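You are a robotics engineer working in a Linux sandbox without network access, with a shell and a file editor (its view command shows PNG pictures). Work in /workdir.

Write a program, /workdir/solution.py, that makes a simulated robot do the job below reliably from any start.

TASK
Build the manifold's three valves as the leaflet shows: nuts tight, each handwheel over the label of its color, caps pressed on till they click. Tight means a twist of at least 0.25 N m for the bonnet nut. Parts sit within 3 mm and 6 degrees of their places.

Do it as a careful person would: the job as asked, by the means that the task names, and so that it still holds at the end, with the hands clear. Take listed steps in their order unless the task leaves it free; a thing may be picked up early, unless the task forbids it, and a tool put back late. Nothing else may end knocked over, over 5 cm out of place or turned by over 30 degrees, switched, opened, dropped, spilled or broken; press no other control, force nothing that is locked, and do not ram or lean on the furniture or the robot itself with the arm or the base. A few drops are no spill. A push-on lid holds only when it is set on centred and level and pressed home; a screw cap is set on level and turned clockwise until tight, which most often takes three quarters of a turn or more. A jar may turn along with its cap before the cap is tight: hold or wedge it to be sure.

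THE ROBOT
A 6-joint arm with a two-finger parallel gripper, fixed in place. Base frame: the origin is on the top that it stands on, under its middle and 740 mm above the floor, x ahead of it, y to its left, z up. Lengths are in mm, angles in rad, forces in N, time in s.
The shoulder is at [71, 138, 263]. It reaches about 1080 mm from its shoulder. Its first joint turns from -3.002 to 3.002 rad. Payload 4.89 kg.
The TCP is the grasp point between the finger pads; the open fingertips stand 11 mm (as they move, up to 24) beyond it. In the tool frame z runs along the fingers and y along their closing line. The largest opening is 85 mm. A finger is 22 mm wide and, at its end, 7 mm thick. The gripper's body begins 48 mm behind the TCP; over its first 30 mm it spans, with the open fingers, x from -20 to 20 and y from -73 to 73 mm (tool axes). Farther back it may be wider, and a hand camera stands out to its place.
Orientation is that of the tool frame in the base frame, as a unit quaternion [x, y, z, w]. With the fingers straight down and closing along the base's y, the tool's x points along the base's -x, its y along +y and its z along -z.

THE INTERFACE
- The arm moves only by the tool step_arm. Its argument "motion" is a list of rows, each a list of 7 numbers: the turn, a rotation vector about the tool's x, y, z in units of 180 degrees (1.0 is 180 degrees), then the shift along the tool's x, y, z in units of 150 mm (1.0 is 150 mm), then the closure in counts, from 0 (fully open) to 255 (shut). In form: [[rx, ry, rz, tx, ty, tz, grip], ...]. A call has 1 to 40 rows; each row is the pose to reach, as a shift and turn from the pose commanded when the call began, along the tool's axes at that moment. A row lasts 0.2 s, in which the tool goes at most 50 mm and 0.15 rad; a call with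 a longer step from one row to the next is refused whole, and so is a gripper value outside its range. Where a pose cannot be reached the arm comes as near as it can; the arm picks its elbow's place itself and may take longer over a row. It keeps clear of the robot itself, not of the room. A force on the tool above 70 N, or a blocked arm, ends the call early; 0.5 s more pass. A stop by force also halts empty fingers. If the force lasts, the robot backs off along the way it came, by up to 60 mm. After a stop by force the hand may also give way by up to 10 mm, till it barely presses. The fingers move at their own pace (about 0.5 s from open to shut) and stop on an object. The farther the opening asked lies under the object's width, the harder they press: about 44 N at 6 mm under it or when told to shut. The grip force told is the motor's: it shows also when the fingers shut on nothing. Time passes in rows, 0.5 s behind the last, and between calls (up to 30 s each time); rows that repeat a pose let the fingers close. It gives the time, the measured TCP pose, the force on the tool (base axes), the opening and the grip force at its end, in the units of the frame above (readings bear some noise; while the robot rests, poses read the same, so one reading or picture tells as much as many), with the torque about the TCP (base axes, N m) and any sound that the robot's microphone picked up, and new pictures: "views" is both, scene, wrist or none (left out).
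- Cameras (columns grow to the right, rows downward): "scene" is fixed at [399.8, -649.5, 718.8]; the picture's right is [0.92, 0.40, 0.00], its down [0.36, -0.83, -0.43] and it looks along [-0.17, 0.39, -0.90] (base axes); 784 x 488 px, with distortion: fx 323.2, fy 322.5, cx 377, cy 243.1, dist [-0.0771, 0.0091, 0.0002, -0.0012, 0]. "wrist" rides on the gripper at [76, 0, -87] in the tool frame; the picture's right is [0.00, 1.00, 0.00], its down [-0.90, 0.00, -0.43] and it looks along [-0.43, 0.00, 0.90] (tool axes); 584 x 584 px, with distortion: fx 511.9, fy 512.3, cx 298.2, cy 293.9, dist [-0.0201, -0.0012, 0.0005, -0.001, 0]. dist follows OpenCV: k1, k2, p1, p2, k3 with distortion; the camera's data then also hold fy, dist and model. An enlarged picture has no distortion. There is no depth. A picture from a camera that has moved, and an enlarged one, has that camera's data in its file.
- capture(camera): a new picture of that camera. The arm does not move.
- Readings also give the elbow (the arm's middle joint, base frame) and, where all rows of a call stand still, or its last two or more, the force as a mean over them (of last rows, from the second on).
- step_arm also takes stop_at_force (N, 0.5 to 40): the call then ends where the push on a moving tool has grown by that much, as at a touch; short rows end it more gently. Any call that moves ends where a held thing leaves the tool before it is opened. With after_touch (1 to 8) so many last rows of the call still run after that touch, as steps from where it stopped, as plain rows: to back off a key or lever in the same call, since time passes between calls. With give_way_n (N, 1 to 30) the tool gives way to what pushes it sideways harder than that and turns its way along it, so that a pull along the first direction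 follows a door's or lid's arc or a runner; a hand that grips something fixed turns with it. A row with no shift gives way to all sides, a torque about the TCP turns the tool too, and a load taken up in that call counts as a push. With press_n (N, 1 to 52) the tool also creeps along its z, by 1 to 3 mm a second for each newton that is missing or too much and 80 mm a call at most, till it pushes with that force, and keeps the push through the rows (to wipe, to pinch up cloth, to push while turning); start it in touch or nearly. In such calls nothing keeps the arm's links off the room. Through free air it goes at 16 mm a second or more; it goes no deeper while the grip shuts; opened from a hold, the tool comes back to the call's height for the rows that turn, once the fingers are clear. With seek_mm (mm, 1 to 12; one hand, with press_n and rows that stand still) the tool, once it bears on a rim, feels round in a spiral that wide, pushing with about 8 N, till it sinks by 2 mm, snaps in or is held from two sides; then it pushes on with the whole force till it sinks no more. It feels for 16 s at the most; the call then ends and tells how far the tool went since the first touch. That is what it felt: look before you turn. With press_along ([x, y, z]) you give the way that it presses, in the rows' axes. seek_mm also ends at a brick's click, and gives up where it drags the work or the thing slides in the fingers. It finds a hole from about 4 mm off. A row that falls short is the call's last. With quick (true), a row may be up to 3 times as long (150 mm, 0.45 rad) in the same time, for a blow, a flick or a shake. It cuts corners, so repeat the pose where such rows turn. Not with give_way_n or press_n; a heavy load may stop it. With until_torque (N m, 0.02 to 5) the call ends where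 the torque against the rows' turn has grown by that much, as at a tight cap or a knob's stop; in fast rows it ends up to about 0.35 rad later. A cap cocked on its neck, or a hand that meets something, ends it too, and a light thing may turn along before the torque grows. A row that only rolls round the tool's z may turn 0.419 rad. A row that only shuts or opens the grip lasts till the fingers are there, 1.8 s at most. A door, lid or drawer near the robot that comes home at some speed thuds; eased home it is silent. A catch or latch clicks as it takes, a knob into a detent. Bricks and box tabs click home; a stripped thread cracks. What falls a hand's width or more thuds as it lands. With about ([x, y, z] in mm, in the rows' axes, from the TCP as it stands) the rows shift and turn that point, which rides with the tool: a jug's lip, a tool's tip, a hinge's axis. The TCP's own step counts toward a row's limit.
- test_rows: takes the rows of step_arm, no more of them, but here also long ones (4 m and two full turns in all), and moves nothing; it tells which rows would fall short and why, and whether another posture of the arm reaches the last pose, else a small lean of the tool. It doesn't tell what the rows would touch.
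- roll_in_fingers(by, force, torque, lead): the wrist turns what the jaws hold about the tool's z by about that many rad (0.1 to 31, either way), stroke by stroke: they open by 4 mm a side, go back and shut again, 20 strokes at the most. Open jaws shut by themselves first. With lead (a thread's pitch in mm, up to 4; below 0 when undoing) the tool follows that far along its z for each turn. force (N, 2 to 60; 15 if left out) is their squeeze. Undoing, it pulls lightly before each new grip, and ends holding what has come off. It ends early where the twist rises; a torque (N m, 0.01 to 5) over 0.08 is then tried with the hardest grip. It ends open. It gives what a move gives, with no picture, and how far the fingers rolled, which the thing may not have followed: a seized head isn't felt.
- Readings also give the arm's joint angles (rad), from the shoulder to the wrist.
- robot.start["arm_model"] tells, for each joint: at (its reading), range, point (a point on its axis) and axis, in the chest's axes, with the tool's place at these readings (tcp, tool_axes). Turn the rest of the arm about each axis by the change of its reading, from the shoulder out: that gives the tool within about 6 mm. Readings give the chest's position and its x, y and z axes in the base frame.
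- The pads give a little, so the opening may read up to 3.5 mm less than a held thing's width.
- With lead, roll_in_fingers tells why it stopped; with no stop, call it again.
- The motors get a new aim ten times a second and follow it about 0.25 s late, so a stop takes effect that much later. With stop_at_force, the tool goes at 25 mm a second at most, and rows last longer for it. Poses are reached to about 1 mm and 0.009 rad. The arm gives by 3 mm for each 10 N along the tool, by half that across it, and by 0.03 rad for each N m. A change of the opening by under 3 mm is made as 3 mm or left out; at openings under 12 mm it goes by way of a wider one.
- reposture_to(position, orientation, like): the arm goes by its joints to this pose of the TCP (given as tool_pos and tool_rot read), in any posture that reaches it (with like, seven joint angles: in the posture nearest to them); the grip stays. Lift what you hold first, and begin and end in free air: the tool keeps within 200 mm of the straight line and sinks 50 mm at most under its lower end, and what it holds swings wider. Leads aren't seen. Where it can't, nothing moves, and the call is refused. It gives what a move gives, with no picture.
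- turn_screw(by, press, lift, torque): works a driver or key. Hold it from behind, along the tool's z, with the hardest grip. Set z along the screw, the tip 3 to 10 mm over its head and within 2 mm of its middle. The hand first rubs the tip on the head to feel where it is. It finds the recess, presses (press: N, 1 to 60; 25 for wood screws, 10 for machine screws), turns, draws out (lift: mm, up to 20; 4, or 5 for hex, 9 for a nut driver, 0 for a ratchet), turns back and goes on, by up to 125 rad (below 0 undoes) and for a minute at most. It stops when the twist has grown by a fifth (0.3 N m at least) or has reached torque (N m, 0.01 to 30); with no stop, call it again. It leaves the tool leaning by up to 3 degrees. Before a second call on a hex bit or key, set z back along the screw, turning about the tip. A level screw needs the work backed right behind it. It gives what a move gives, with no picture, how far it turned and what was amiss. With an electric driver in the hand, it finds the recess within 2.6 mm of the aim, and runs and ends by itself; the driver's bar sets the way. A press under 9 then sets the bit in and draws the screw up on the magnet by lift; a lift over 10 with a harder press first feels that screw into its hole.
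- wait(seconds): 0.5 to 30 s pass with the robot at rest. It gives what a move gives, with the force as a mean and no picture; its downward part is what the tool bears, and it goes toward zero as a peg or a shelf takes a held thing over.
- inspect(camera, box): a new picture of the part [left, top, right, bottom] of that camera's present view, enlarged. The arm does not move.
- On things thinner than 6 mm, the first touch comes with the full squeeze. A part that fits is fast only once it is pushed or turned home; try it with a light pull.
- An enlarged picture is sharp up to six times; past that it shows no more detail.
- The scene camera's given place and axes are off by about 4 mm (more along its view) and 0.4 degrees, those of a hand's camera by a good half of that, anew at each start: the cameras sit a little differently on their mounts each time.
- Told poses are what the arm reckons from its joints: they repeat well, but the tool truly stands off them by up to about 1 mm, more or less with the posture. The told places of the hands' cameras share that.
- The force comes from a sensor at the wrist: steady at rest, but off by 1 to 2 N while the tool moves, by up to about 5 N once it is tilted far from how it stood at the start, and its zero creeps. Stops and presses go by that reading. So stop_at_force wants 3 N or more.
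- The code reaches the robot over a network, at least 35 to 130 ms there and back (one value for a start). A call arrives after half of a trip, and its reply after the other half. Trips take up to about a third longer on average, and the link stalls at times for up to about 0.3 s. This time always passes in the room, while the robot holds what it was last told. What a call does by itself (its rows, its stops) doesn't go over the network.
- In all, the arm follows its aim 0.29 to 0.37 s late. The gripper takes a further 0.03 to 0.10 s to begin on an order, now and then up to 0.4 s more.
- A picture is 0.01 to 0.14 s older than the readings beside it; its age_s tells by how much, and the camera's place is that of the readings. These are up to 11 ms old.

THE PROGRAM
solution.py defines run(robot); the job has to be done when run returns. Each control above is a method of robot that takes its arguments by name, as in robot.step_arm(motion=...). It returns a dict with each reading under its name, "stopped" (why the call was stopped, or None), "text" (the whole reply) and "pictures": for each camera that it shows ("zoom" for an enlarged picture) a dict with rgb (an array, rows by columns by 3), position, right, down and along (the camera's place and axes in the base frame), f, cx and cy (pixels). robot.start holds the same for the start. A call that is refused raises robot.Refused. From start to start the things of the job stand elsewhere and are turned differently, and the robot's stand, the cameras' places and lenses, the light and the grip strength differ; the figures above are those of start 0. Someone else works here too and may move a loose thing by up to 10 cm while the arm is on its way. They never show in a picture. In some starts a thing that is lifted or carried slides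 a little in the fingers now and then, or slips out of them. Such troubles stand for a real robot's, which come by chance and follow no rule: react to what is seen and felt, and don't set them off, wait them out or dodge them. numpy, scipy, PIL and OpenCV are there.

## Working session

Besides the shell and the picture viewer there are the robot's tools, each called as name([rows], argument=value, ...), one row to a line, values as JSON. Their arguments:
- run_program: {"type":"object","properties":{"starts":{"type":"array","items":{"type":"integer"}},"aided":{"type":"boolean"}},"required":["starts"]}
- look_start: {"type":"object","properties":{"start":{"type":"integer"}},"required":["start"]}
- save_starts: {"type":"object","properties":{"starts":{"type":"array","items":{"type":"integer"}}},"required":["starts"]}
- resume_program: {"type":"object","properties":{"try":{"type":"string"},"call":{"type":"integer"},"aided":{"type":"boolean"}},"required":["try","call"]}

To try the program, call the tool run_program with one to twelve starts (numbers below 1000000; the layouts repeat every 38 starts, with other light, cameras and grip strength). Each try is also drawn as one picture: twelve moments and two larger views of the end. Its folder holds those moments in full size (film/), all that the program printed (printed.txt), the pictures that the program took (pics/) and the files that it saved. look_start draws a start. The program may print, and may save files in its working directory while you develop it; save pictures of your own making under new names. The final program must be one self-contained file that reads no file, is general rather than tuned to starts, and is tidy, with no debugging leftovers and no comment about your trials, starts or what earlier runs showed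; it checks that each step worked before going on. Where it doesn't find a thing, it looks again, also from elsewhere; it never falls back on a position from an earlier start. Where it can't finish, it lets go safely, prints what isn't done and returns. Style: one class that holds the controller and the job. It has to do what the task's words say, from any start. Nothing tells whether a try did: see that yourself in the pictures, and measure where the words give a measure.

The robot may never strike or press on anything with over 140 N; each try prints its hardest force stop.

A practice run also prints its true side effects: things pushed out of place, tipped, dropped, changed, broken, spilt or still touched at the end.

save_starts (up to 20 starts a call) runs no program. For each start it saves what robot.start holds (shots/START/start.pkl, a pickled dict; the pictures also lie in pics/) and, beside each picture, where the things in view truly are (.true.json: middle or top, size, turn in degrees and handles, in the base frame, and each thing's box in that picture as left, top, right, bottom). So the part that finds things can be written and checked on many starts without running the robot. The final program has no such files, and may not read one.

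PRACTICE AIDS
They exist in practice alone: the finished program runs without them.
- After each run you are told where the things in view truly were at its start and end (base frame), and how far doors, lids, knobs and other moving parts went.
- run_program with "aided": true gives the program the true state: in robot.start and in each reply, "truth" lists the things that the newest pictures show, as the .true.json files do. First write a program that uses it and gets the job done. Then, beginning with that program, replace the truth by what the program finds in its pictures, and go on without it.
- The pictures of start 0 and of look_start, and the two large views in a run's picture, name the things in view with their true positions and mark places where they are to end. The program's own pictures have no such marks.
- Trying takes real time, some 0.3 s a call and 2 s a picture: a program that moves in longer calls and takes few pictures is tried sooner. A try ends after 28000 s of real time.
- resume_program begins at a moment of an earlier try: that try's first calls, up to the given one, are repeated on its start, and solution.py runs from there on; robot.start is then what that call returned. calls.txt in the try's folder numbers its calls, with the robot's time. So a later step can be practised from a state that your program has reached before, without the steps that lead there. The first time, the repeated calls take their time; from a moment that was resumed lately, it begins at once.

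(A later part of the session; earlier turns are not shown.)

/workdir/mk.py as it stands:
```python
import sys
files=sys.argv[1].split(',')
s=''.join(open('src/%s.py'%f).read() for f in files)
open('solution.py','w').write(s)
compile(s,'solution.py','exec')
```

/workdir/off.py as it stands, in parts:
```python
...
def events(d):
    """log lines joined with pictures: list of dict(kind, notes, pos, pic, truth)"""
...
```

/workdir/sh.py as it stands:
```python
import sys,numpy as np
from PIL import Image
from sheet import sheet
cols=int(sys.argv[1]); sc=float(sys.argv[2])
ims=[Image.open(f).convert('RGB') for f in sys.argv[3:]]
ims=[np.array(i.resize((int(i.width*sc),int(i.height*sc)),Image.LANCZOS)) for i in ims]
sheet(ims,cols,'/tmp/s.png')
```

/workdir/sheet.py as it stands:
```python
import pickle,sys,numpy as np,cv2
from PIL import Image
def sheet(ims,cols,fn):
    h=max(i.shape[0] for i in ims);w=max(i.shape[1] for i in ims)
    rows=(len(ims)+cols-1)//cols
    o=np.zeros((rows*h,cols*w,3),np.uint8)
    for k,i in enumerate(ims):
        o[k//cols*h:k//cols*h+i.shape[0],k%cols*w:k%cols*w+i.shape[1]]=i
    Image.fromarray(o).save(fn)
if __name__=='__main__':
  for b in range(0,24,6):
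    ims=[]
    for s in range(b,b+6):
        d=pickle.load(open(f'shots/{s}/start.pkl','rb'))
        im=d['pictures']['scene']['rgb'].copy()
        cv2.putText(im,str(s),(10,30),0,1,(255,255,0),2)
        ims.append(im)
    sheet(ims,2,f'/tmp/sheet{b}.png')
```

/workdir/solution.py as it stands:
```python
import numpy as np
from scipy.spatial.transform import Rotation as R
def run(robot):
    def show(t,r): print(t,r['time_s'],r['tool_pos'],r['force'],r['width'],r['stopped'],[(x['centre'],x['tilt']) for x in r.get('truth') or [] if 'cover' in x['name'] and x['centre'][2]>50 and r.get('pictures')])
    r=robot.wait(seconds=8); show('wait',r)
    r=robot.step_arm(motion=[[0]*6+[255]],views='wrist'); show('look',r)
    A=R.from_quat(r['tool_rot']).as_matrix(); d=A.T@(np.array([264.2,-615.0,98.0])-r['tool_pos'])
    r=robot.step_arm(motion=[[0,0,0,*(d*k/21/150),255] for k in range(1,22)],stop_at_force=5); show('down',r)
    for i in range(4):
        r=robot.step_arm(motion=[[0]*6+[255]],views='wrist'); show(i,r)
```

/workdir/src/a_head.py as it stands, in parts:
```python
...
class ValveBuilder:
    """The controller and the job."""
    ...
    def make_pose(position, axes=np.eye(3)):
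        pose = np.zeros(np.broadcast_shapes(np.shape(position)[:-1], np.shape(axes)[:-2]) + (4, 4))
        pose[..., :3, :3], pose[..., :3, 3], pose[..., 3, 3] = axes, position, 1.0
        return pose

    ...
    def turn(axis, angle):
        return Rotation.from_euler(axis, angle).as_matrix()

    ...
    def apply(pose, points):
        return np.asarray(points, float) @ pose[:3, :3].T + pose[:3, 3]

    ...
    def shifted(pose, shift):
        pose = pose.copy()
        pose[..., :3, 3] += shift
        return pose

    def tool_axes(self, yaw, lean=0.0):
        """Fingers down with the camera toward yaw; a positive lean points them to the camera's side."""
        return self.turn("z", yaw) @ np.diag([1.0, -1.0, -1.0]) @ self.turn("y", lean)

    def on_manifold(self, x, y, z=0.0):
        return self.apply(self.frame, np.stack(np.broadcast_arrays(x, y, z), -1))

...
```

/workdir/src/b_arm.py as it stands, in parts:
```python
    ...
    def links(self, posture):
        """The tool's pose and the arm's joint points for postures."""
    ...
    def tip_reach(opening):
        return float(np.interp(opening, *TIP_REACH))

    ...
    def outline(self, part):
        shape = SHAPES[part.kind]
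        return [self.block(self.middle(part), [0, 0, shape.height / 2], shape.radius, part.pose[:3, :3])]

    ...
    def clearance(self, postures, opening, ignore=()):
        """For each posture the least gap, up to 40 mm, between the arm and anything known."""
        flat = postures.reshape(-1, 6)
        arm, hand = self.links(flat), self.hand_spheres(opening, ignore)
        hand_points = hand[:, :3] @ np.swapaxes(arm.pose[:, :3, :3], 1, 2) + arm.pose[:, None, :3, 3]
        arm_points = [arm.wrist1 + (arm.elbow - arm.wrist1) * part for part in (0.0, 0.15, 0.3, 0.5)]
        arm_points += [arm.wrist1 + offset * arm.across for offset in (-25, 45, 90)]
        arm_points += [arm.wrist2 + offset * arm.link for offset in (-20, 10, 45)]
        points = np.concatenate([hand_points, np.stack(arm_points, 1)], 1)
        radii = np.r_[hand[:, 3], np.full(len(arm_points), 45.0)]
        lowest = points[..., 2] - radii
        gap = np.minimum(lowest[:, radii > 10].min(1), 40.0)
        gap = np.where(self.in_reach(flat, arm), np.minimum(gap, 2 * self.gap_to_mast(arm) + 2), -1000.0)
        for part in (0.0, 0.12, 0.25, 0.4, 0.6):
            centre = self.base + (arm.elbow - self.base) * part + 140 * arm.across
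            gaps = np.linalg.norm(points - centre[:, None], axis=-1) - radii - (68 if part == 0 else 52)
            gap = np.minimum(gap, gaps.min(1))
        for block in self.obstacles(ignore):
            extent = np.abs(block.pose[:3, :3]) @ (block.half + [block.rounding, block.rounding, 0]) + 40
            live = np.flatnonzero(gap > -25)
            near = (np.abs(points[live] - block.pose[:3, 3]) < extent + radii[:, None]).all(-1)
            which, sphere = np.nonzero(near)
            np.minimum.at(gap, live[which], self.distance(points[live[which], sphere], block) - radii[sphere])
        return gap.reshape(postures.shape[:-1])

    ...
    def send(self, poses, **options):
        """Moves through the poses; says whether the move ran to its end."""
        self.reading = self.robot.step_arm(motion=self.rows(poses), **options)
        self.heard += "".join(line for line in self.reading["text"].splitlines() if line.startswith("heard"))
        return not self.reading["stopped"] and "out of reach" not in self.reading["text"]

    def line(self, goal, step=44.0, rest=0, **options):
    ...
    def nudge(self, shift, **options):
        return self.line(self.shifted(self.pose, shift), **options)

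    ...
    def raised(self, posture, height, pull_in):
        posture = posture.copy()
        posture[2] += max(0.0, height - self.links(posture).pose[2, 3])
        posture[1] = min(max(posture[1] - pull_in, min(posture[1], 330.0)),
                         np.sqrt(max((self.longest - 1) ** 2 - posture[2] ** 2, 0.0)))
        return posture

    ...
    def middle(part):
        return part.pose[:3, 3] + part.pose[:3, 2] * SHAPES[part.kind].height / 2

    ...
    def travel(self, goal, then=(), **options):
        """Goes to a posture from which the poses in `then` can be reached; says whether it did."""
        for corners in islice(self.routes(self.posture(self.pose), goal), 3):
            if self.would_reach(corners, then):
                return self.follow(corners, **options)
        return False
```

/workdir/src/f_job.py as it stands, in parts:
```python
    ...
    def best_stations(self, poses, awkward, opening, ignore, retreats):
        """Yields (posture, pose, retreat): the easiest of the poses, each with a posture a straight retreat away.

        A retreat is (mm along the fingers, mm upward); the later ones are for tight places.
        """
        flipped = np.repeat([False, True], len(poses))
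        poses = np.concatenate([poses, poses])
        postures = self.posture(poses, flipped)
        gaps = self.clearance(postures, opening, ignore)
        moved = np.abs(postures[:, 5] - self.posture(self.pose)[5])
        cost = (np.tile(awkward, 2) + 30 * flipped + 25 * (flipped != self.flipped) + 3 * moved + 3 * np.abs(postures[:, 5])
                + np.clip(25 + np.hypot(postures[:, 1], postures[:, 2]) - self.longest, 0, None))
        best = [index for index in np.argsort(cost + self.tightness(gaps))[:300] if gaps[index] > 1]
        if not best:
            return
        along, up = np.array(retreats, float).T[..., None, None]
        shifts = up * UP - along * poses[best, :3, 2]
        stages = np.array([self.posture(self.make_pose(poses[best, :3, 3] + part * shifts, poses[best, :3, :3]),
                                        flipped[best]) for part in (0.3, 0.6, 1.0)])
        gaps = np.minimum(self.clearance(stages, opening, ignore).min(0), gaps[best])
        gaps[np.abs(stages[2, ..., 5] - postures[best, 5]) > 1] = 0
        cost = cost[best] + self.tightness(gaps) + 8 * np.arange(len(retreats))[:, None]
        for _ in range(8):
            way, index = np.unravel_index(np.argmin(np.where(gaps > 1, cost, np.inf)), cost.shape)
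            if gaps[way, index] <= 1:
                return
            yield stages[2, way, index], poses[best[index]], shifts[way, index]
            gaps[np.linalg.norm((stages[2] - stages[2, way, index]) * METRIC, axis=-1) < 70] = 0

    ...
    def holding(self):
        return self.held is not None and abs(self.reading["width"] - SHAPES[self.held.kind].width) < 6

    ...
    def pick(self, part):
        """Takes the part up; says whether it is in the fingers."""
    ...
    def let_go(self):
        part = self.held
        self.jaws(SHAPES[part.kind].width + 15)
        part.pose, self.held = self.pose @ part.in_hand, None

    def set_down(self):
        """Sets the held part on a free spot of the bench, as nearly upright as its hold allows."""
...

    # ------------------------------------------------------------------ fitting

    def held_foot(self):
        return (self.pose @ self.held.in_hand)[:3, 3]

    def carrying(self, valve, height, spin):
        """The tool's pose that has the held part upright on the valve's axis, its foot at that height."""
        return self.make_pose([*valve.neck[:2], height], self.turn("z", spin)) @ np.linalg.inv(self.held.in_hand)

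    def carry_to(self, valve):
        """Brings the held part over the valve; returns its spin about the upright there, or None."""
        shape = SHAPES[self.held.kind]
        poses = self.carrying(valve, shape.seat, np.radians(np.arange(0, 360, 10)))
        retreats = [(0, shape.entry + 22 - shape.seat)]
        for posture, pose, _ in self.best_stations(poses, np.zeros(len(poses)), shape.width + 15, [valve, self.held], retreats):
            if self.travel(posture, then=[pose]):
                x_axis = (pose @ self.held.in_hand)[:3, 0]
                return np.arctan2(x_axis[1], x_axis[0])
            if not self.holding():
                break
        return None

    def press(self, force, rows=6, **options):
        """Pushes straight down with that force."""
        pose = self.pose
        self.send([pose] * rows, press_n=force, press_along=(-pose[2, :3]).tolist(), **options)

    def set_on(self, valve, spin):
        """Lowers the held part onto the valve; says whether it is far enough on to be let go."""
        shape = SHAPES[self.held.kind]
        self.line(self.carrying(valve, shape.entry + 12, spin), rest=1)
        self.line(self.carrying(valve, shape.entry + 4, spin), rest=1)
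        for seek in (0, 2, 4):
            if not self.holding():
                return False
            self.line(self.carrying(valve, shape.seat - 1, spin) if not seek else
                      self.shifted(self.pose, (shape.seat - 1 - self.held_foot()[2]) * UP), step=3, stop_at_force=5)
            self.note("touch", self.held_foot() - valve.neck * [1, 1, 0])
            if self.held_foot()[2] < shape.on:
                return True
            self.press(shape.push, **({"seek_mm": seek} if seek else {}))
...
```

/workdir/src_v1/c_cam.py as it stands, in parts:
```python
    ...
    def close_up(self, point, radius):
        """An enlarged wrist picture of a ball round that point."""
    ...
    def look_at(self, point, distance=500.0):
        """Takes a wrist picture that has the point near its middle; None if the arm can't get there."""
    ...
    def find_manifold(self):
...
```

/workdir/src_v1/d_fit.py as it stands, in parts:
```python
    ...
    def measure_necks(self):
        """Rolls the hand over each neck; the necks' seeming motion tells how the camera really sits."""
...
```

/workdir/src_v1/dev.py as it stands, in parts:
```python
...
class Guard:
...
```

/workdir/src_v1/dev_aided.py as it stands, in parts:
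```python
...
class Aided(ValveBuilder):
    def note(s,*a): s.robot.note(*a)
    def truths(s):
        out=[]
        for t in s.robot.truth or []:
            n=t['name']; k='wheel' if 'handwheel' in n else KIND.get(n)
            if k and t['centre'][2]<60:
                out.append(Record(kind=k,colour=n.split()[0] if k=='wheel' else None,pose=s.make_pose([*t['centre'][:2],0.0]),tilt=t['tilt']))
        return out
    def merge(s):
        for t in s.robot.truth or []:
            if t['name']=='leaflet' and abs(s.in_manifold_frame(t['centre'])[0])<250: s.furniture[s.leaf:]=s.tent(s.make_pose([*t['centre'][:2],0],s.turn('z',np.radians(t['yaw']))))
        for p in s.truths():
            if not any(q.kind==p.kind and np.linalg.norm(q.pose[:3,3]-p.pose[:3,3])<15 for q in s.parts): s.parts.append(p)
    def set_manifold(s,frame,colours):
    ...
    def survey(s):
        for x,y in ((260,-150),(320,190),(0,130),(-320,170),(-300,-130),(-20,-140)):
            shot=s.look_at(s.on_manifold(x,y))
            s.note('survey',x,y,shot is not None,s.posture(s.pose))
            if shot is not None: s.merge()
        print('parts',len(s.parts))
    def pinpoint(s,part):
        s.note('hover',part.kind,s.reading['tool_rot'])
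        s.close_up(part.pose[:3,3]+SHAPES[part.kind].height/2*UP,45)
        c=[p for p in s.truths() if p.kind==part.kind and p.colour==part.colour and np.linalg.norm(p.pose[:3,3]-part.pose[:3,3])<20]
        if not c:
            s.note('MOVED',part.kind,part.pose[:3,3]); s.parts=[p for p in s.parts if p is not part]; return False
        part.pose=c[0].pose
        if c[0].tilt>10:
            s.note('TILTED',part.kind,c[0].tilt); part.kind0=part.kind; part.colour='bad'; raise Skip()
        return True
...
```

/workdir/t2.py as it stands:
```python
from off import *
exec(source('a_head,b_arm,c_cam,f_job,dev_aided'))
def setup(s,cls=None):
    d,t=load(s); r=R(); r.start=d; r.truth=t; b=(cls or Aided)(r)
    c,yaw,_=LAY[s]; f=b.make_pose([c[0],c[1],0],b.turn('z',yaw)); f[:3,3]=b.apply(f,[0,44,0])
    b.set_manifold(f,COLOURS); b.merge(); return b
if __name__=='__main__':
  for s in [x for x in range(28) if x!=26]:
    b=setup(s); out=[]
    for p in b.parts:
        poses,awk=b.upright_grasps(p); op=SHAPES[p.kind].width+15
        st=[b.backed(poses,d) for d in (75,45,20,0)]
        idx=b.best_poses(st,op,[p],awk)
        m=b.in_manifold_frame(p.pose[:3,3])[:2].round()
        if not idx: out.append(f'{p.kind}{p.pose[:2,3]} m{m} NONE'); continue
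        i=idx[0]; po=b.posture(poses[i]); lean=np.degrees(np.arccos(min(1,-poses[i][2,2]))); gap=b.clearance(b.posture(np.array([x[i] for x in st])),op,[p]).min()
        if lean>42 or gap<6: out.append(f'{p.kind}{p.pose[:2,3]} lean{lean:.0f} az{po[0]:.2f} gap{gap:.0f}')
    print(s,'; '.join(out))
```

```bash
cd /workdir && python3 - <<'E'
s=open('src/f_job.py').read()
s=s[:s.index("    # ------------------------------------------------------------------ fitting")]
open('src/f_job.py','w').write(s+'''    # ------------------------------------------------------------------ fitting

    def held_foot(self):
        return (self.pose @ self.held.in_hand)[:3, 3]

    def fit_to_mount(self):
        """Whether the part sits in the fingers so that it can go onto a valve as it is."""
        shape, swing = SHAPES[self.held.kind], self.swing()
        tips = np.array([[x, 0, self.tip_reach(shape.width)] for x in (-11, 11)])
        heights = self.apply(np.linalg.inv(self.held.in_hand), tips)[:, 2]
        return abs(swing) < 0.45 and shape.hold - 4 < heights.min() and heights.mean() < shape.band[1] - 2

    def carrying(self, valve, height, spin):
        """The tool's pose that has the held part upright on the valve's axis, its foot at that height."""
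        return self.make_pose([*valve.neck[:2], height], self.turn("z", spin)) @ np.linalg.inv(self.held.in_hand)

    def spin(self):
        x_axis = (self.pose @ self.held.in_hand)[:3, 0]
        return np.arctan2(x_axis[1], x_axis[0])

    def carry_to(self, valve):
        """Brings the held part over the valve; says whether it is there."""
        shape = SHAPES[self.held.kind]
        poses = self.carrying(valve, shape.seat, np.radians(np.arange(0, 360, 10)))
        retreats = [(0, shape.entry + 24 - shape.seat)]
        for posture, pose, _ in self.best_stations(poses, np.zeros(len(poses)), shape.width + 15, [valve, self.held],
                                                   retreats):
            arrived = self.travel(posture, then=[pose])
            if arrived or not self.holding():
                return self.holding()
        return False

    def press(self, force, **options):
        """Pushes straight down with that force."""
        pose = self.pose
        self.send([pose] * 6, press_n=force, press_along=(-pose[2, :3]).tolist(), **options)

    def set_on(self, valve, seek):
        """Lowers the held part onto the valve; says whether it is far enough on to be let go."""
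        shape, spin = SHAPES[self.held.kind], self.spin()
        self.line(self.carrying(valve, shape.entry + 14, spin), step=10, rest=1)
        self.line(self.carrying(valve, shape.entry + 6, spin), rest=1)
        for push in (None, {}, {"seek_mm": 3})[:3 if seek else 2]:
            if not self.holding():
                return False
            if push is None:
                self.line(self.carrying(valve, shape.seat + 1, spin), step=3, stop_at_force=5)
            else:
                self.press(shape.push, **push)
                self.line(self.shifted(self.pose, (shape.seat - self.held_foot()[2]) * UP), step=3, stop_at_force=5)
            self.note("lowered", self.held_foot() - valve.neck * [1, 1, 0])
            if self.held_foot()[2] < shape.on and self.holding():
                return True
        self.nudge((shape.entry + 24 - self.held_foot()[2]) * UP, step=10)
        return False

    def over_valve(self, valve, height):
        """The upright pose on the valve's axis that is nearest to the present one."""
        across = self.pose[:3, 1]
        return self.make_pose([*valve.neck[:2], height], self.tool_axes(np.arctan2(across[0], -across[1])))

    def feel_top(self, valve, kind, force=0):
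        """Touches the part's top with the fingertips, and presses if asked; returns how far it stands over its seat."""
        shape = SHAPES[kind]
        home = shape.seat + shape.height + self.tip_reach(shape.span)
        clear = max(home + 24, 176)
        self.nudge((clear - self.pose[2, 3]) * UP)
        self.opening = shape.span
        self.line(self.over_valve(valve, clear), rest=3)
        self.line(self.over_valve(valve, clear - 4), rest=1)
        self.line(self.over_valve(valve, home - 5), step=4, stop_at_force=5)
        if force and self.pose[2, 3] > home - 3.5:
            self.press(force)
        height = self.pose[2, 3] - home
        self.note("height", kind, height)
        self.line(self.over_valve(valve, clear), rest=1)
        return height

    def screw_down(self, valve, foot):
        """Turns the nut until the twist asked for is reached; says whether it was."""
        self.opening = SHAPES["nut"].width + 15
        self.line(self.over_valve(valve, max(self.pose[2, 3], 110)), step=15, rest=3)
        self.line(self.over_valve(valve, foot + 3 + self.tip_reach(SHAPES["nut"].width)), step=5, stop_at_force=6)
        for _ in range(4):
            self.reading = self.robot.roll_in_fingers(by=28, force=20, torque=NUT_TORQUE, lead=1.6)
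            self.opening = self.reading["width"]
            if "torque asked" in self.reading["text"]:
                return True
        return False

    def fasten(self, valve, kind):
        """Makes the part on the valve fast and checks it by touch; returns whether it is home, None if it is gone."""
        foot = SHAPES["nut"].seat + 5
        for force in (25, 38, 50):
            tight = kind != "nut" or self.screw_down(valve, foot)
            height = self.feel_top(valve, kind, force * (kind != "nut"))
            if height < -3.5:
                return None
            if tight and height < 1.8 and (kind != "cap" or "snap" in self.heard or "click" in self.heard):
                return True
            foot = SHAPES["nut"].seat + height
        return False

    def fit(self, valve, seek):
        """Puts the held part on the valve; says whether it was let go there."""
        part, shape = self.held, SHAPES[self.held.kind]
        if not (self.carry_to(valve) and self.measure_hold() and self.fit_to_mount()):
            return False
        self.heard = ""
        if not self.set_on(valve, seek):
            self.measure_hold()
            return False
        self.let_go()
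        self.parts = [other for other in self.parts if other is not part]
        return True

    def choose(self, kind, valve):
        """The handiest part for this step. Looks the bench over again if none is known."""
        for _ in range(2):
            parts = [part for part in self.parts if part.kind == kind and part.colour in (None, valve.colour)]
            if parts:
                return min(parts, key=lambda part: np.linalg.norm(part.pose[:3, 3] - valve.neck) + 400 * part.misses)
            self.survey()
        return None

    def build(self, kind, valve):
        """One step of the leaflet on one valve; says whether it is done."""
        tries = 0
        for _ in range(30):
            if self.held is not None and not self.holding():
                self.note("DROPPED", self.pose[:3, 3])
                self.look_after_drop()
            elif self.held is None:
                part = self.choose(kind, valve)
                if part is None or part.misses > 8:
                    return False
                self.note("pick", kind, part.pose[:3, 3], part.pose[2, 2])
                self.pick(part)
            elif not self.fit_to_mount() or tries % 3 == 2:
                tries += tries % 3 == 2
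                self.set_down()
            elif self.fit(valve, seek=tries > 0):
                home = self.fasten(valve, kind)
                if home is not None:
                    valve.outline.append((SHAPES[kind].radius, SHAPES[kind].seat + SHAPES[kind].height))
                    return home
            else:
                tries += 1
        return False

    def run(self):
        self.find_manifold()
        self.survey()
        self.measure_necks()
        for step, kind in enumerate(SHAPES):
            for valve in self.valves:
                if len(valve.done) == step and self.build(kind, valve):
                    valve.done.append(kind)
                if self.holding():
                    self.set_down()
        self.look_at(self.frame[:3, 3], 450)
''')
s=open('src/dev_aided.py').read()
s=s[:s.index("    def pinpoint(s,part):")]
s=s.replace("tilt=t['tilt']))","tilt=t['tilt'],misses=0,centre=np.array(t['centre'])))").replace("and np.linalg.norm(q.pose[:3,3]-p.pose[:3,3])<15","and np.linalg.norm(s.middle(q)-p.centre)<15")
open('src/dev_aided.py','w').write(s)
E
cat > src/r_flip.py <<'E'

class Flip(Aided):
    goal=0
    def rest_costs(s,kind,swing):
        tilt=np.abs(np.angle(np.exp(1j*(np.asarray(swing)[...,None]-LEANS))))
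        if s.goal==0: return ValveBuilder.rest_costs(kind,swing)
        cost=np.where(np.abs(tilt-(1.57 if s.goal==90 else 3.14))<0.06,0,np.inf)
        return cost+30*np.abs(LEANS)+200*np.clip(np.abs(LEANS-0.15)-0.85,0,None),tilt
    def settle(s,part):
        c=[p for p in s.truths() if p.kind==part.kind and p.colour==part.colour]
        p=min(c,key=lambda p:np.linalg.norm(p.centre-s.middle(part)))
        a=part.pose[:3,2]; R=s.turn('z',np.arctan2(a[1],a[0]))@s.turn('y',np.radians(p.tilt))
        part.pose=s.make_pose(p.centre-R[:,2]*SHAPES[part.kind].height/2,R)
        s.note('POSE',part.kind,part.pose[:3,3],part.pose[:3,2],p.tilt)
    def pinpoint(s,part):
        s.note('hover',part.kind); s.close_up(s.middle(part),45); return True
    def measure_hold(s):
        s.line(s.pose,rest=1); s.note('hold',s.held.kind,s.held.in_hand[:3,3],s.swing()); s.close_up(s.middle(Record(kind=s.held.kind,pose=s.pose@s.held.in_hand)),50); return True
    def look_for(s,part):
        s.opening=85; s.look_at(s.middle(part),430); s.settle(part); s.close_up(s.middle(part),45)
def run(robot):
    b=Flip(Guard(robot,700,3000)); b.find_manifold(); b.survey()
    for kind in SHAPES:
        part=min([p for p in b.parts if p.kind==kind],key=lambda p:np.linalg.norm(p.pose[:3,3]-b.on_manifold(0,-170)))
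        for g in (90,0) if kind=='cartridge' else (90,180,0,0):
            b.goal=g; ok=b.pick(part)
            if not ok: b.note('NOPICK',kind,g); b.held=None; break
            b.set_down()
            if b.held is not None: b.note('NOSET',kind,g); b.held=None; break
    b.survey()
E
python3 mk.py a_head,b_arm,c_cam,d_fit,f_job,dev,dev_aided,r_flip
```

```text
(no output)
```

run_program(starts=[2,13], aided=true)

```text
start 2: the program ran to its end; ended at 370 s after 299 calls; force stops 0; side effects: none; picture: runs/021_start2/film.png
truly, at the start (base frame, mm): valve cartridge middle [374.0, -566.0, 32.0], turned -66.0 degrees; chrome cover middle [198.0, -385.0, 11.0], turned -101.0 degrees; blue handwheel middle [235.0, -494.0, 8.0], turned -108.0 degrees; valve cartridge middle [307.0, -518.0, 32.0], turned 120.0 degrees; chrome cover middle [33.0, -626.0, 11.0], turned 48.0 degrees; red handwheel middle [84.0, -335.0, 8.0], turned 83.0 degrees; valve cartridge middle [206.0, -785.0, 32.0], turned -77.0 degrees; chrome cover middle [-252.0, -597.0, 11.0], turned -102.0 degrees; green handwheel middle [108.0, -701.0, 8.0], turned -36.0 degrees; bonnet nut middle [396.0, -834.0, 8.0], turned -38.0 degrees; stem cap middle [490.0, -593.0, 8.0], turned -30.0 degrees; bonnet nut middle [335.0, -899.0, 8.0], turned -121.0 degrees; stem cap middle [183.0, -725.0, 8.0], turned -173.0 degrees; stem cap middle [291.0, -405.0, 8.0], turned 64.0 degrees
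truly, at the end (base frame, mm): valve cartridge middle [374.0, -566.0, 32.0], turned -66.0 degrees; chrome cover middle [199.0, -433.0, 11.0], turned 61.0 degrees; blue handwheel middle [328.0, -523.0, 8.0], turned -108.0 degrees; valve cartridge middle [350.0, -466.0, 32.0], turned 109.0 degrees; chrome cover middle [33.0, -626.0, 11.0], turned 48.0 degrees; red handwheel middle [84.0, -335.0, 8.0], turned 83.0 degrees; valve cartridge middle [206.0, -785.0, 32.0], turned -77.0 degrees; chrome cover middle [-252.0, -597.0, 11.0], turned -102.0 degrees; green handwheel middle [108.0, -701.0, 8.0], turned -36.0 degrees; bonnet nut middle [466.0, -690.0, 8.0], turned -14.0 degrees; stem cap middle [490.0, -593.0, 8.0], turned -30.0 degrees; bonnet nut middle [335.0, -899.0, 8.0], turned -121.0 degrees; stem cap middle [183.0, -725.0, 8.0], turned -173.0 degrees; stem cap middle [287.0, -402.0, 8.0], turned -164.0 degrees
parts 15
parts 17

start 13: the program crashed; ended at 130 s after 89 calls; force stops 0; side effects: none; picture: runs/021_start13/film.png
truly, at the start (base frame, mm): valve cartridge middle [265.0, -544.0, 32.0], turned 88.0 degrees; chrome cover middle [371.0, -603.0, 11.0], turned -110.0 degrees; blue handwheel middle [-223.0, -582.0, 8.0], turned 66.0 degrees; valve cartridge middle [263.0, -931.0, 32.0], turned 78.0 degrees; chrome cover middle [-27.0, -390.0, 11.0], turned -46.0 degrees; red handwheel middle [86.0, -662.0, 8.0], turned 19.0 degrees; valve cartridge middle [403.0, -472.0, 32.0], turned 92.0 degrees; chrome cover middle [-30.0, -510.0, 11.0], turned -114.0 degrees; green handwheel middle [154.0, -381.0, 8.0], turned -2.0 degrees; bonnet nut middle [368.0, -888.0, 8.0], turned -116.0 degrees; stem cap middle [451.0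, -514.0, 8.0], turned -3.0 degrees; bonnet nut middle [184.0, -784.0, 8.0], turned -164.0 degrees; stem cap middle [9.0, -598.0, 8.0], turned -58.0 degrees; bonnet nut middle [449.0, -774.0, 8.0], turned 69.0 degrees; stem cap middle [455.0, -632.0, 8.0], turned -117.0 degrees
truly, at the end (base frame, mm): 
parts 15
Traceback (most recent call last):
  File "solution.py", line 1127, in run
    b.set_down()
    ~~~~~~~~~~^^
  File "solution.py", line 869, in set_down
    self.look_for(part)
    ~~~~~~~~~~~~~^^^^^^
  File "solution.py", line 1119, in look_for
    s.opening=85; s.look_at(s.middle(part),430); s.settle(part); s.close_up(s.middle(part),45)
                                                 ~~~~~~~~^^^^^^
  File "solution.py", line 1110, in settle
    p=min(c,key=lambda p:np.linalg.norm(p.centre-s.middle(part)))
ValueError: min() iterable argument is empty
```

```bash
cd /workdir && grep -hE "^# (POSE|NOP|NOS)|left the" runs/021_start2/log.txt | cut -c1-100; echo; tail -7 runs/021_start13/log.txt | cut -c1-150; grep -hE "^# (POSE|NOP|NOS)" runs/021_start13/log.txt; python3 - <<'E'
from off import *
ev=events('runs/021_start2')
f=[e['fn'] for e in ev if any(n.startswith('POSE') for n in e['notes'])]
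os.system('python3 sh.py 6 0.42 '+' '.join(f))
E
```

```text
# POSE cartridge [353.04, -470.1, 13.0] [0.97, 0.25, 0.0] 90
# POSE cartridge [350.0, -466.0, 0.0] [0.0, 0.0, 1.0] 0
# POSE nut [468.11, -691.06, 20.0] [0.86, 0.51, 0.0] 90
# POSE nut [467.0, -688.0, 16.0] [-0.0, -0.0, -1.0] 180
# POSE nut [466.73, -687.95, 20.0] [-0.97, -0.26, 0.0] 90
# POSE nut [466.0, -690.0, 0.0] [0.0, 0.0, 1.0] 0
# POSE cover [198.99, -355.0, 24.0] [0.0, -1.0, 0.0] 90
# NOSET cover 180
# NOPICK wheel 90
# POSE cap [291.96, -393.07, 8.44] [-0.5, -0.87, 0.07] 86
# POSE cap [285.0, -402.0, 16.0] [0.0, -0.0, -1.0] 180
# POSE cap [283.96, -403.91, 9.0] [0.5, 0.86, 0.0] 90
# POSE cap [287.0, -402.0, 0.0] [0.0, 0.0, 1.0] 0

83 inspect {'camera': 'wrist', 'box': [102, 183, 502, 584]}  1.44 times; it has an f, cx and cy of its own
84 step_arm {'motion': 3} 122.7 [251.3, -389.6, 38.8] [1.1, -0.7, 1.5] [-0.06, 0.32, 0.15] 37.8 44.1 
85 step_arm {'motion': 8, 'stop_at_force': 4} 124.9 [251.4, -390.3, 22.2] [1.8, -0.8, 3.0] [-0.05, 0.4, 0.19] 37.8 43.9 stopped in row 8: the force on
86 step_arm {'motion': 1} 126.0 [251.4, -390.3, 22.1] [1.9, -0.7, 2.7] [-0.08, 0.43, 0.21] 54.1 0.1 
87 step_arm {'motion': 4} 127.4 [251.1, -390.4, 81.6] [1.6, -0.7, 1.7] [-0.03, 0.29, 0.15] 54.1 0.1 
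88 test_rows {'motion': 4}  every row is in reach
89 step_arm {'motion': 8, 'views': 'wrist'} 129.8 [239.6, -399.5, 332.9] [0.4, -0.2, 0.9] [-0.02, 0.12, 0.02] 85.1 0.0 
# POSE cartridge [287.63, -485.12, 13.0] [0.26, -0.97, 0.0] 90
# POSE cartridge [291.0, -484.0, 0.0] [0.0, 0.0, 1.0] 0
# POSE nut [284.71, -404.88, 19.0] [-0.96, -0.27, 0.0] 90
```

```bash
cd /workdir && cp /tmp/s.png /tmp/s1.png; python3 sh.py 2 0.6 $(ls runs/021_start13/pics/*.png | tail -2); grep -B14 -A8 -h "NOSET" runs/021_start2/log.txt | cut -c1-170 | tail -19
```

```text
176 test_rows {'motion': 14}  would fall short: row 1, 2 (row 1: the arm would meet the robot's body; short by 69.0 mm and 0.0 rad; another posture of the arm reaches the
177 test_rows {'motion': 13}  would fall short: row 1 (row 1: the arm would meet the robot's body; short by 22.0 mm and 0.0 rad; another posture of the arm reaches the la
178 test_rows {'motion': 13}  would fall short: row 1 (row 1: the arm would meet the robot's body; short by 22.0 mm and 0.0 rad; another posture of the arm reaches the la
179 test_rows {'motion': 14}  would fall short: row 1 (row 1: the arm would meet the robot's body; short by 82.0 mm and 0.0 rad; another posture of the arm reaches the la
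180 test_rows {'motion': 14}  would fall short: row 1 (row 1: the arm would meet the robot's body; short by 82.0 mm and 0.0 rad; another posture of the arm reaches the la
181 test_rows {'motion': 14}  would fall short: row 1 (row 1: the arm would meet the robot's body; short by 82.0 mm and 0.0 rad; another posture of the arm reaches the la
182 test_rows {'motion': 15}  would fall short: row 1, 2 (row 1: the arm would meet the robot's body; short by 69.0 mm and 0.0 rad; another posture of the arm reaches the
183 test_rows {'motion': 11}  would fall short: row 1 (row 1: the arm would meet the robot's body; short by 82.0 mm and 0.0 rad; another posture of the arm reaches the la
184 test_rows {'motion': 11}  would fall short: row 1 (row 1: the arm would meet the robot's body; short by 82.0 mm and 0.0 rad; another posture of the arm reaches the la
185 test_rows {'motion': 12}  would fall short: row 1, 2 (row 1: the arm would meet the robot's body; short by 69.0 mm and 0.0 rad; another posture of the arm reaches the
# NOSET cover 180
# station [-1.34, 262.29, -36.8, 0.59, -0.23, 0.33] 36.0 [7.66, 43.41, 60.68]
186 test_rows {'motion': 3}  every row is in reach
187 step_arm {'motion': 4, 'views': 'wrist'} 236.3 [243.1, -447.0, 86.1] [1.6, 0.1, 2.6] [0.19, 0.15, -0.19] 67.5 0.0 
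# hover wheel
188 inspect {'camera': 'wrist', 'box': [179, 132, 421, 374]}  2.40 times; it has an f, cx and cy of its own
189 step_arm {'motion': 2} 237.6 [242.2, -453.2, 76.7] [1.1, 0.1, 3.1] [0.23, 0.1, -0.14] 67.5 0.1 
190 step_arm {'motion': 13, 'stop_at_force': 6} 240.8 [235.5, -490.0, 25.2] [1.1, -0.2, 2.7] [0.23, 0.1, -0.14] 67.5 0.0 
191 step_arm {'motion': 2} 242.5 [236.0, -489.9, 25.9] [0.7, 0.1, 3.3] [0.23, 0.02, -0.12] 0.0 24.5 
```

View /tmp/s1.png

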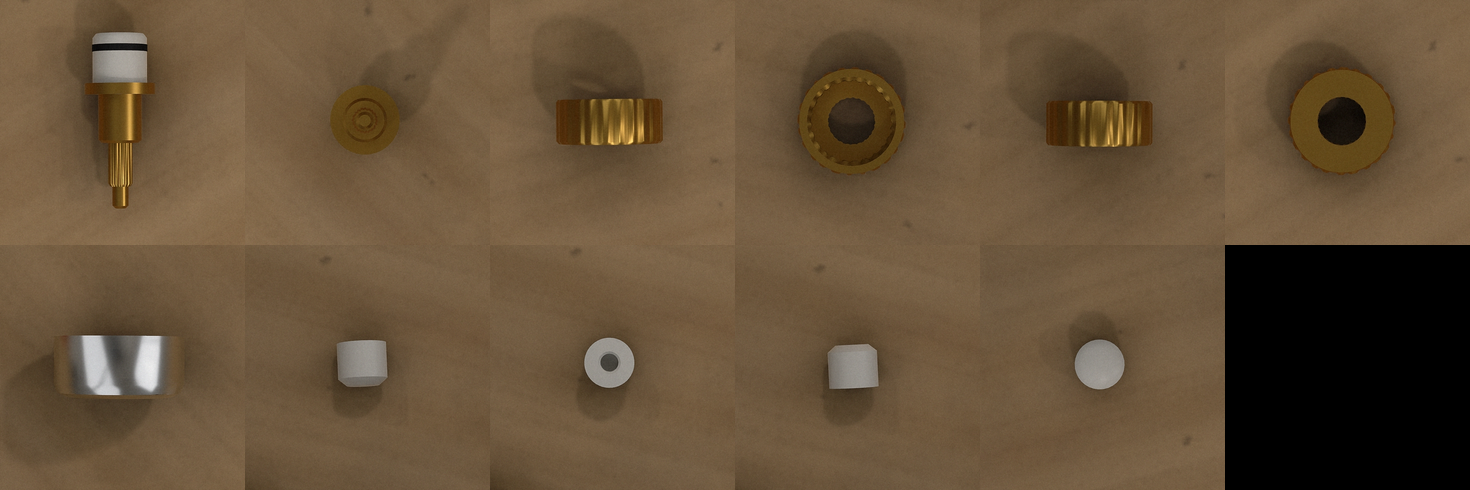

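View /tmp/s.png

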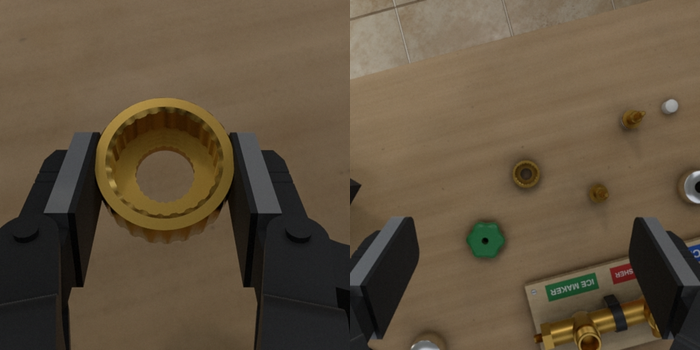

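```bash
cd /workdir && grep -B45 -h "NOSET" runs/021_start2/log.txt | grep -v "would fall" | cut -c1-190 | tail -12; python3 - <<'E'
from t2 import *
b=setup(2)
l=[x for x in open('runs/021_start2/log.txt')]
i=[k for k,x in enumerate(l) if 'NOSET' in x][0]
st=[x for x in l[:i] if x.startswith('# station')][-1]
p=np.array(ast.literal_eval(st[10:st.index(']')+1])); a=b.links(p)
print(p,'elbow',a.elbow.round(),'w1',a.wrist1.round(),'w2',a.wrist2.round(),'bend',a.bend,'span',np.hypot(p[1],p[2]),b.upper_arm,b.forearm); print(a.pose.round(2))
E
```

```text
# POSE cover [198.99, -355.0, 24.0] [0.0, -1.0, 0.0] 90
154 inspect {'camera': 'wrist', 'box': [237, 239, 344, 346]}  5.46 times; it has an f, cx and cy of its own
# station [-1.55, 148.41, 0.84, 0.52, -0.01, 0.02] 30.0 [0.0, 0.0, 65.0]
155 test_rows {'motion': 5}  every row is in reach
156 step_arm {'motion': 10, 'views': 'wrist'} 222.8 [198.8, -353.9, 104.8] [1.1, -0.7, 2.3] [0.24, 0.13, -0.12] 63.4 0.0 
# hover cover
157 inspect {'camera': 'wrist', 'box': [163, 71, 436, 343]}  2.13 times; it has an f, cx and cy of its own
158 step_arm {'motion': 2} 224.0 [199.2, -352.9, 95.1] [1.5, -0.5, 2.5] [0.22, 0.19, -0.15] 63.4 0.0 
159 step_arm {'motion': 12, 'stop_at_force': 6} 227.1 [198.6, -353.2, 41.5] [1.3, -0.4, 1.6] [0.15, 0.15, -0.14] 63.4 0.0 
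160 step_arm {'motion': 2} 228.9 [198.6, -353.1, 41.5] [1.2, -0.3, 1.8] [0.14, 0.16, -0.14] 48.3 30.7 
161 step_arm {'motion': 6} 230.8 [199.8, -353.4, 103.6] [1.4, 0.0, 1.4] [0.12, 0.17, -0.16] 48.3 30.5 
# NOSET cover 180
[-1.5500e+00  1.4841e+02  8.4000e-01  5.2000e-01 -1.0000e-02  2.0000e-02] elbow [  63. -163.  656.] w1 [  63. -148.  264.] w2 [ 197. -146.  264.] bend 3.6992559570846892 span 148.4123771792636 425.0733136268587 391.94700863488094
[[   0.      1.      0.    198.92]
 [   0.87   -0.     -0.5  -352.71]
 [  -0.5     0.     -0.87  103.46]
 [   0.      0.      0.      1.  ]]
```

```bash
cd /workdir && python3 - <<'E'
s=open('src/b_arm.py').read()
s=s.replace("for offset in (-20, 10, 45)]","for offset in (-45, -15, 15, 45)]")
s=s.replace('''        posture[1] = min(max(posture[1] - pull_in, min(posture[1], 330.0)),''','''        posture[1] = min(max(posture[1] - pull_in, min(posture[1], 330.0), 220.0 * (height > 0)),''')
open('src/b_arm.py','w').write(s)
s=open('src/f_job.py').read()
s=s.replace('''        cost = (np.tile(awkward, 2) + 30 * flipped + 25 * (flipped != self.flipped) + 3 * moved + 3 * np.abs(postures[:, 5])
                + np.clip(25 + np.hypot(postures[:, 1], postures[:, 2]) - self.longest, 0, None))''','''        span = np.hypot(postures[:, 1], postures[:, 2])
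        cost = (np.tile(awkward, 2) + 30 * flipped + 25 * (flipped != self.flipped) + 3 * moved + 3 * np.abs(postures[:, 5])
                + np.clip(25 + span - self.longest, 0, None) + 0.6 * np.clip(200 - span, 0, None))''')
open('src/f_job.py','w').write(s)
s=open('src/r_flip.py').read()
s=s.replace("for kind in SHAPES:","for kind in ('cover','wheel','cap'):").replace("        p=min(c,key","        if not c: return s.note('NOTRUTH')\n        p=min(c,key").replace("    b.survey()\n","")
open('src/r_flip.py','w').write(s)
E
python3 mk.py a_head,b_arm,c_cam,d_fit,f_job,dev,dev_aided,r_flip
```

```text
(no output)
```

run_program(starts=[3,9], aided=true)

```text
start 3: the program ran to its end; ended at 430 s after 265 calls; force stops 0; side effects: none; picture: runs/022_start3/film.png
truly, at the start (base frame, mm): valve cartridge middle [202.0, -419.0, 32.0], turned 140.0 degrees; chrome cover middle [-16.0, -503.0, 11.0], turned -166.0 degrees; blue handwheel middle [-82.0, -345.0, 8.0], turned 149.0 degrees; valve cartridge middle [165.0, -644.0, 32.0], turned -119.0 degrees; chrome cover middle [58.0, -304.0, 11.0], turned 144.0 degrees; red handwheel middle [-240.0, -404.0, 8.0], turned -127.0 degrees; valve cartridge middle [298.0, -813.0, 32.0], turned -112.0 degrees; chrome cover middle [-97.0, -438.0, 11.0], turned -44.0 degrees; green handwheel middle [-5.0, -394.0, 8.0], turned 166.0 degrees; bonnet nut middle [483.0, -641.0, 8.0], turned -40.0 degrees; stem cap middle [375.0, -502.0, 8.0], turned -114.0 degrees; bonnet nut middle [348.0, -550.0, 8.0], turned -50.0 degrees; stem cap middle [71.0, -623.0, 8.0], turned -47.0 degrees; bonnet nut middle [381.0, -723.0, 8.0], turned 86.0 degrees; stem cap middle [344.0, -450.0, 8.0], turned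 -32.0 degrees
truly, at the end (base frame, mm): valve cartridge middle [202.0, -419.0, 32.0], turned 140.0 degrees; chrome cover middle [486.0, -528.0, 11.0], turned -107.0 degrees; valve cartridge middle [298.0, -813.0, 32.0], turned -112.0 degrees; green handwheel middle [314.0, -356.0, 8.0], turned 93.0 degrees; bonnet nut middle [483.0, -641.0, 8.0], turned -40.0 degrees; stem cap middle [375.0, -502.0, 8.0], turned -114.0 degrees; bonnet nut middle [348.0, -550.0, 8.0], turned -50.0 degrees; stem cap middle [71.0, -623.0, 8.0], turned -47.0 degrees; bonnet nut middle [381.0, -723.0, 8.0], turned 86.0 degrees; stem cap middle [300.0, -434.0, 8.0], turned 150.0 degrees; cartridge holder middle [283.0, -693.0, 9.0], turned 135.0 degrees
parts 15

start 9: the program ran to its end; ended at 187 s after 126 calls; force stops 0; side effects: none; picture: runs/022_start9/film.png
truly, at the start (base frame, mm): valve cartridge middle [92.0, -590.0, 32.0], turned -88.0 degrees; chrome cover middle [337.0, -539.0, 11.0], turned -50.0 degrees; blue handwheel middle [-62.0, -471.0, 8.0], turned -61.0 degrees; valve cartridge middle [345.0, -802.0, 32.0], turned -136.0 degrees; chrome cover middle [318.0, -384.0, 11.0], turned -105.0 degrees; red handwheel middle [-217.0, -410.0, 8.0], turned 118.0 degrees; valve cartridge middle [430.0, -522.0, 32.0], turned 180.0 degrees; chrome cover middle [277.0, -470.0, 11.0], turned -114.0 degrees; green handwheel middle [35.0, -306.0, 8.0], turned -50.0 degrees; bonnet nut middle [522.0, -673.0, 8.0], turned -89.0 degrees; stem cap middle [365.0, -464.0, 8.0], turned -79.0 degrees; bonnet nut middle [377.0, -599.0, 8.0], turned 161.0 degrees; stem cap middle [158.0, -351.0, 8.0], turned -26.0 degrees; bonnet nut middle [376.0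, -862.0, 8.0], turned 126.0 degrees; stem cap middle [397.0, -732.0, 8.0], turned 100.0 degrees
truly, at the end (base frame, mm): valve cartridge middle [92.0, -590.0, 32.0], turned -88.0 degrees; chrome cover middle [337.0, -539.0, 11.0], turned -50.0 degrees; blue handwheel middle [-62.0, -471.0, 8.0], turned -61.0 degrees; valve cartridge middle [345.0, -802.0, 32.0], turned -136.0 degrees; chrome cover middle [228.0, -336.0, 11.0], turned -123.0 degrees; red handwheel middle [-217.0, -410.0, 8.0], turned 118.0 degrees; valve cartridge middle [430.0, -522.0, 32.0], turned 180.0 degrees; chrome cover middle [277.0, -470.0, 11.0], turned -114.0 degrees; green handwheel middle [123.0, -356.0, 8.0], turned -62.0 degrees; bonnet nut middle [522.0, -673.0, 8.0], turned -89.0 degrees; stem cap middle [393.0, -438.0, 8.0], turned -7.0 degrees; bonnet nut middle [377.0, -599.0, 8.0], turned 161.0 degrees; stem cap middle [158.0, -351.0, 8.0], turned -26.0 degrees; bonnet nut middle [376.0, -862.0, 8.0], turned 126.0 degrees; stem cap middle [397.0, -732.0, 8.0], turned 100.0 degrees; cartridge holder middle [318.0, -728.0, 9.0], turned 135.0 degrees
parts 15
```

```bash
cd /workdir && for s in 3 9; do grep -hE "^# (POSE|NOP|NOS|NOT)|left the|would fall" runs/022_start$s/log.txt | cut -c1-75; echo; done; grep -B4 -h "NOPICK" runs/022_start9/log.txt | cut -c1-140 | tail -10; python3 - <<'E'
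from off import *
ev=events('runs/022_start3')
f=[e['fn'] for e in ev if any(n.startswith('POSE') for n in e['notes'])][:8]
g=[e['fn'] for e in ev if any(n.startswith('hold') for n in e['notes'])]
os.system('python3 sh.py 6 0.42 '+' '.join(f+[g[i] for i in (1,3,5,7)]))
E
```

```text
# POSE cover [484.74, -527.35, 24.0] [-0.25, -0.97, 0.0] 90
# NOTRUTH
# POSE cover [486.43, -527.43, 24.0] [0.87, 0.49, 0.0] 90
# POSE cover [486.0, -528.0, 0.0] [0.0, 0.0, 1.0] 0
# POSE wheel [312.98, -358.26, 27.0] [0.25, -0.97, 0.0] 90
# POSE wheel [316.0, -358.0, 16.0] [0.0, 0.0, -1.0] 180
138 test_rows {'motion': 6}  would fall short: row 6 (row 6: the arm would 
139 test_rows {'motion': 7}  would fall short: row 7 (row 7: the arm would 
140 test_rows {'motion': 9}  would fall short: row 9 (row 9: the arm would 
141 test_rows {'motion': 6}  would fall short: row 6 (row 6: the arm would 
142 test_rows {'motion': 8}  would fall short: row 8 (row 8: the arm would 
143 test_rows {'motion': 7}  would fall short: row 7 (row 7: the arm would 
# POSE wheel [317.03, -357.74, 27.0] [-0.25, 0.97, 0.0] 90
# POSE wheel [314.0, -356.0, 0.0] [0.0, 0.0, 1.0] 0
# POSE cap [194.27, -302.95, 9.0] [0.97, -0.26, 0.0] 90
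199 test_rows {'motion': 28}  would fall short: row 13, 14, 15, 16, 17 (row
200 test_rows {'motion': 27}  would fall short: row 13, 14, 15, 16, 17, 18,
201 test_rows {'motion': 24}  would fall short: row 14, 15, 16 (row 14: the
202 test_rows {'motion': 22}  would fall short: row 11, 12, 13, 14, 15, 18,
# POSE cap [209.18, -303.79, 9.0] [0.23, 0.97, 0.0] 90
# POSE cap [196.0, -308.0, 16.0] [-0.0, -0.0, -1.0] 180
# POSE cap [300.0, -434.0, 16.0] [-0.0, 0.0, -1.0] 180

# POSE cover [305.37, -352.16, 24.0] [0.97, -0.26, 0.0] 90
42 step_arm {'motion': 18} 62.3 [264.2, -360.4, 169.9] [-0.1, 1.7, 1.2] [-0
# NOSET cover 180
51 step_arm {'motion': 18} 78.0 [169.1, -375.1, 176.8] [-0.3, -3.4, -2.3] [
# NOSET wheel 90
# POSE cap [389.0, -433.0, 9.0] [1.0, -0.0, 0.0] 90
# POSE cap [391.0, -436.0, 16.0] [0.0, -0.0, -1.0] 180
# POSE cap [388.71, -427.93, 8.44] [-0.96, -0.26, 0.07] 86
# POSE cap [393.0, -438.0, 0.0] [0.0, 0.0, 1.0] 0
```

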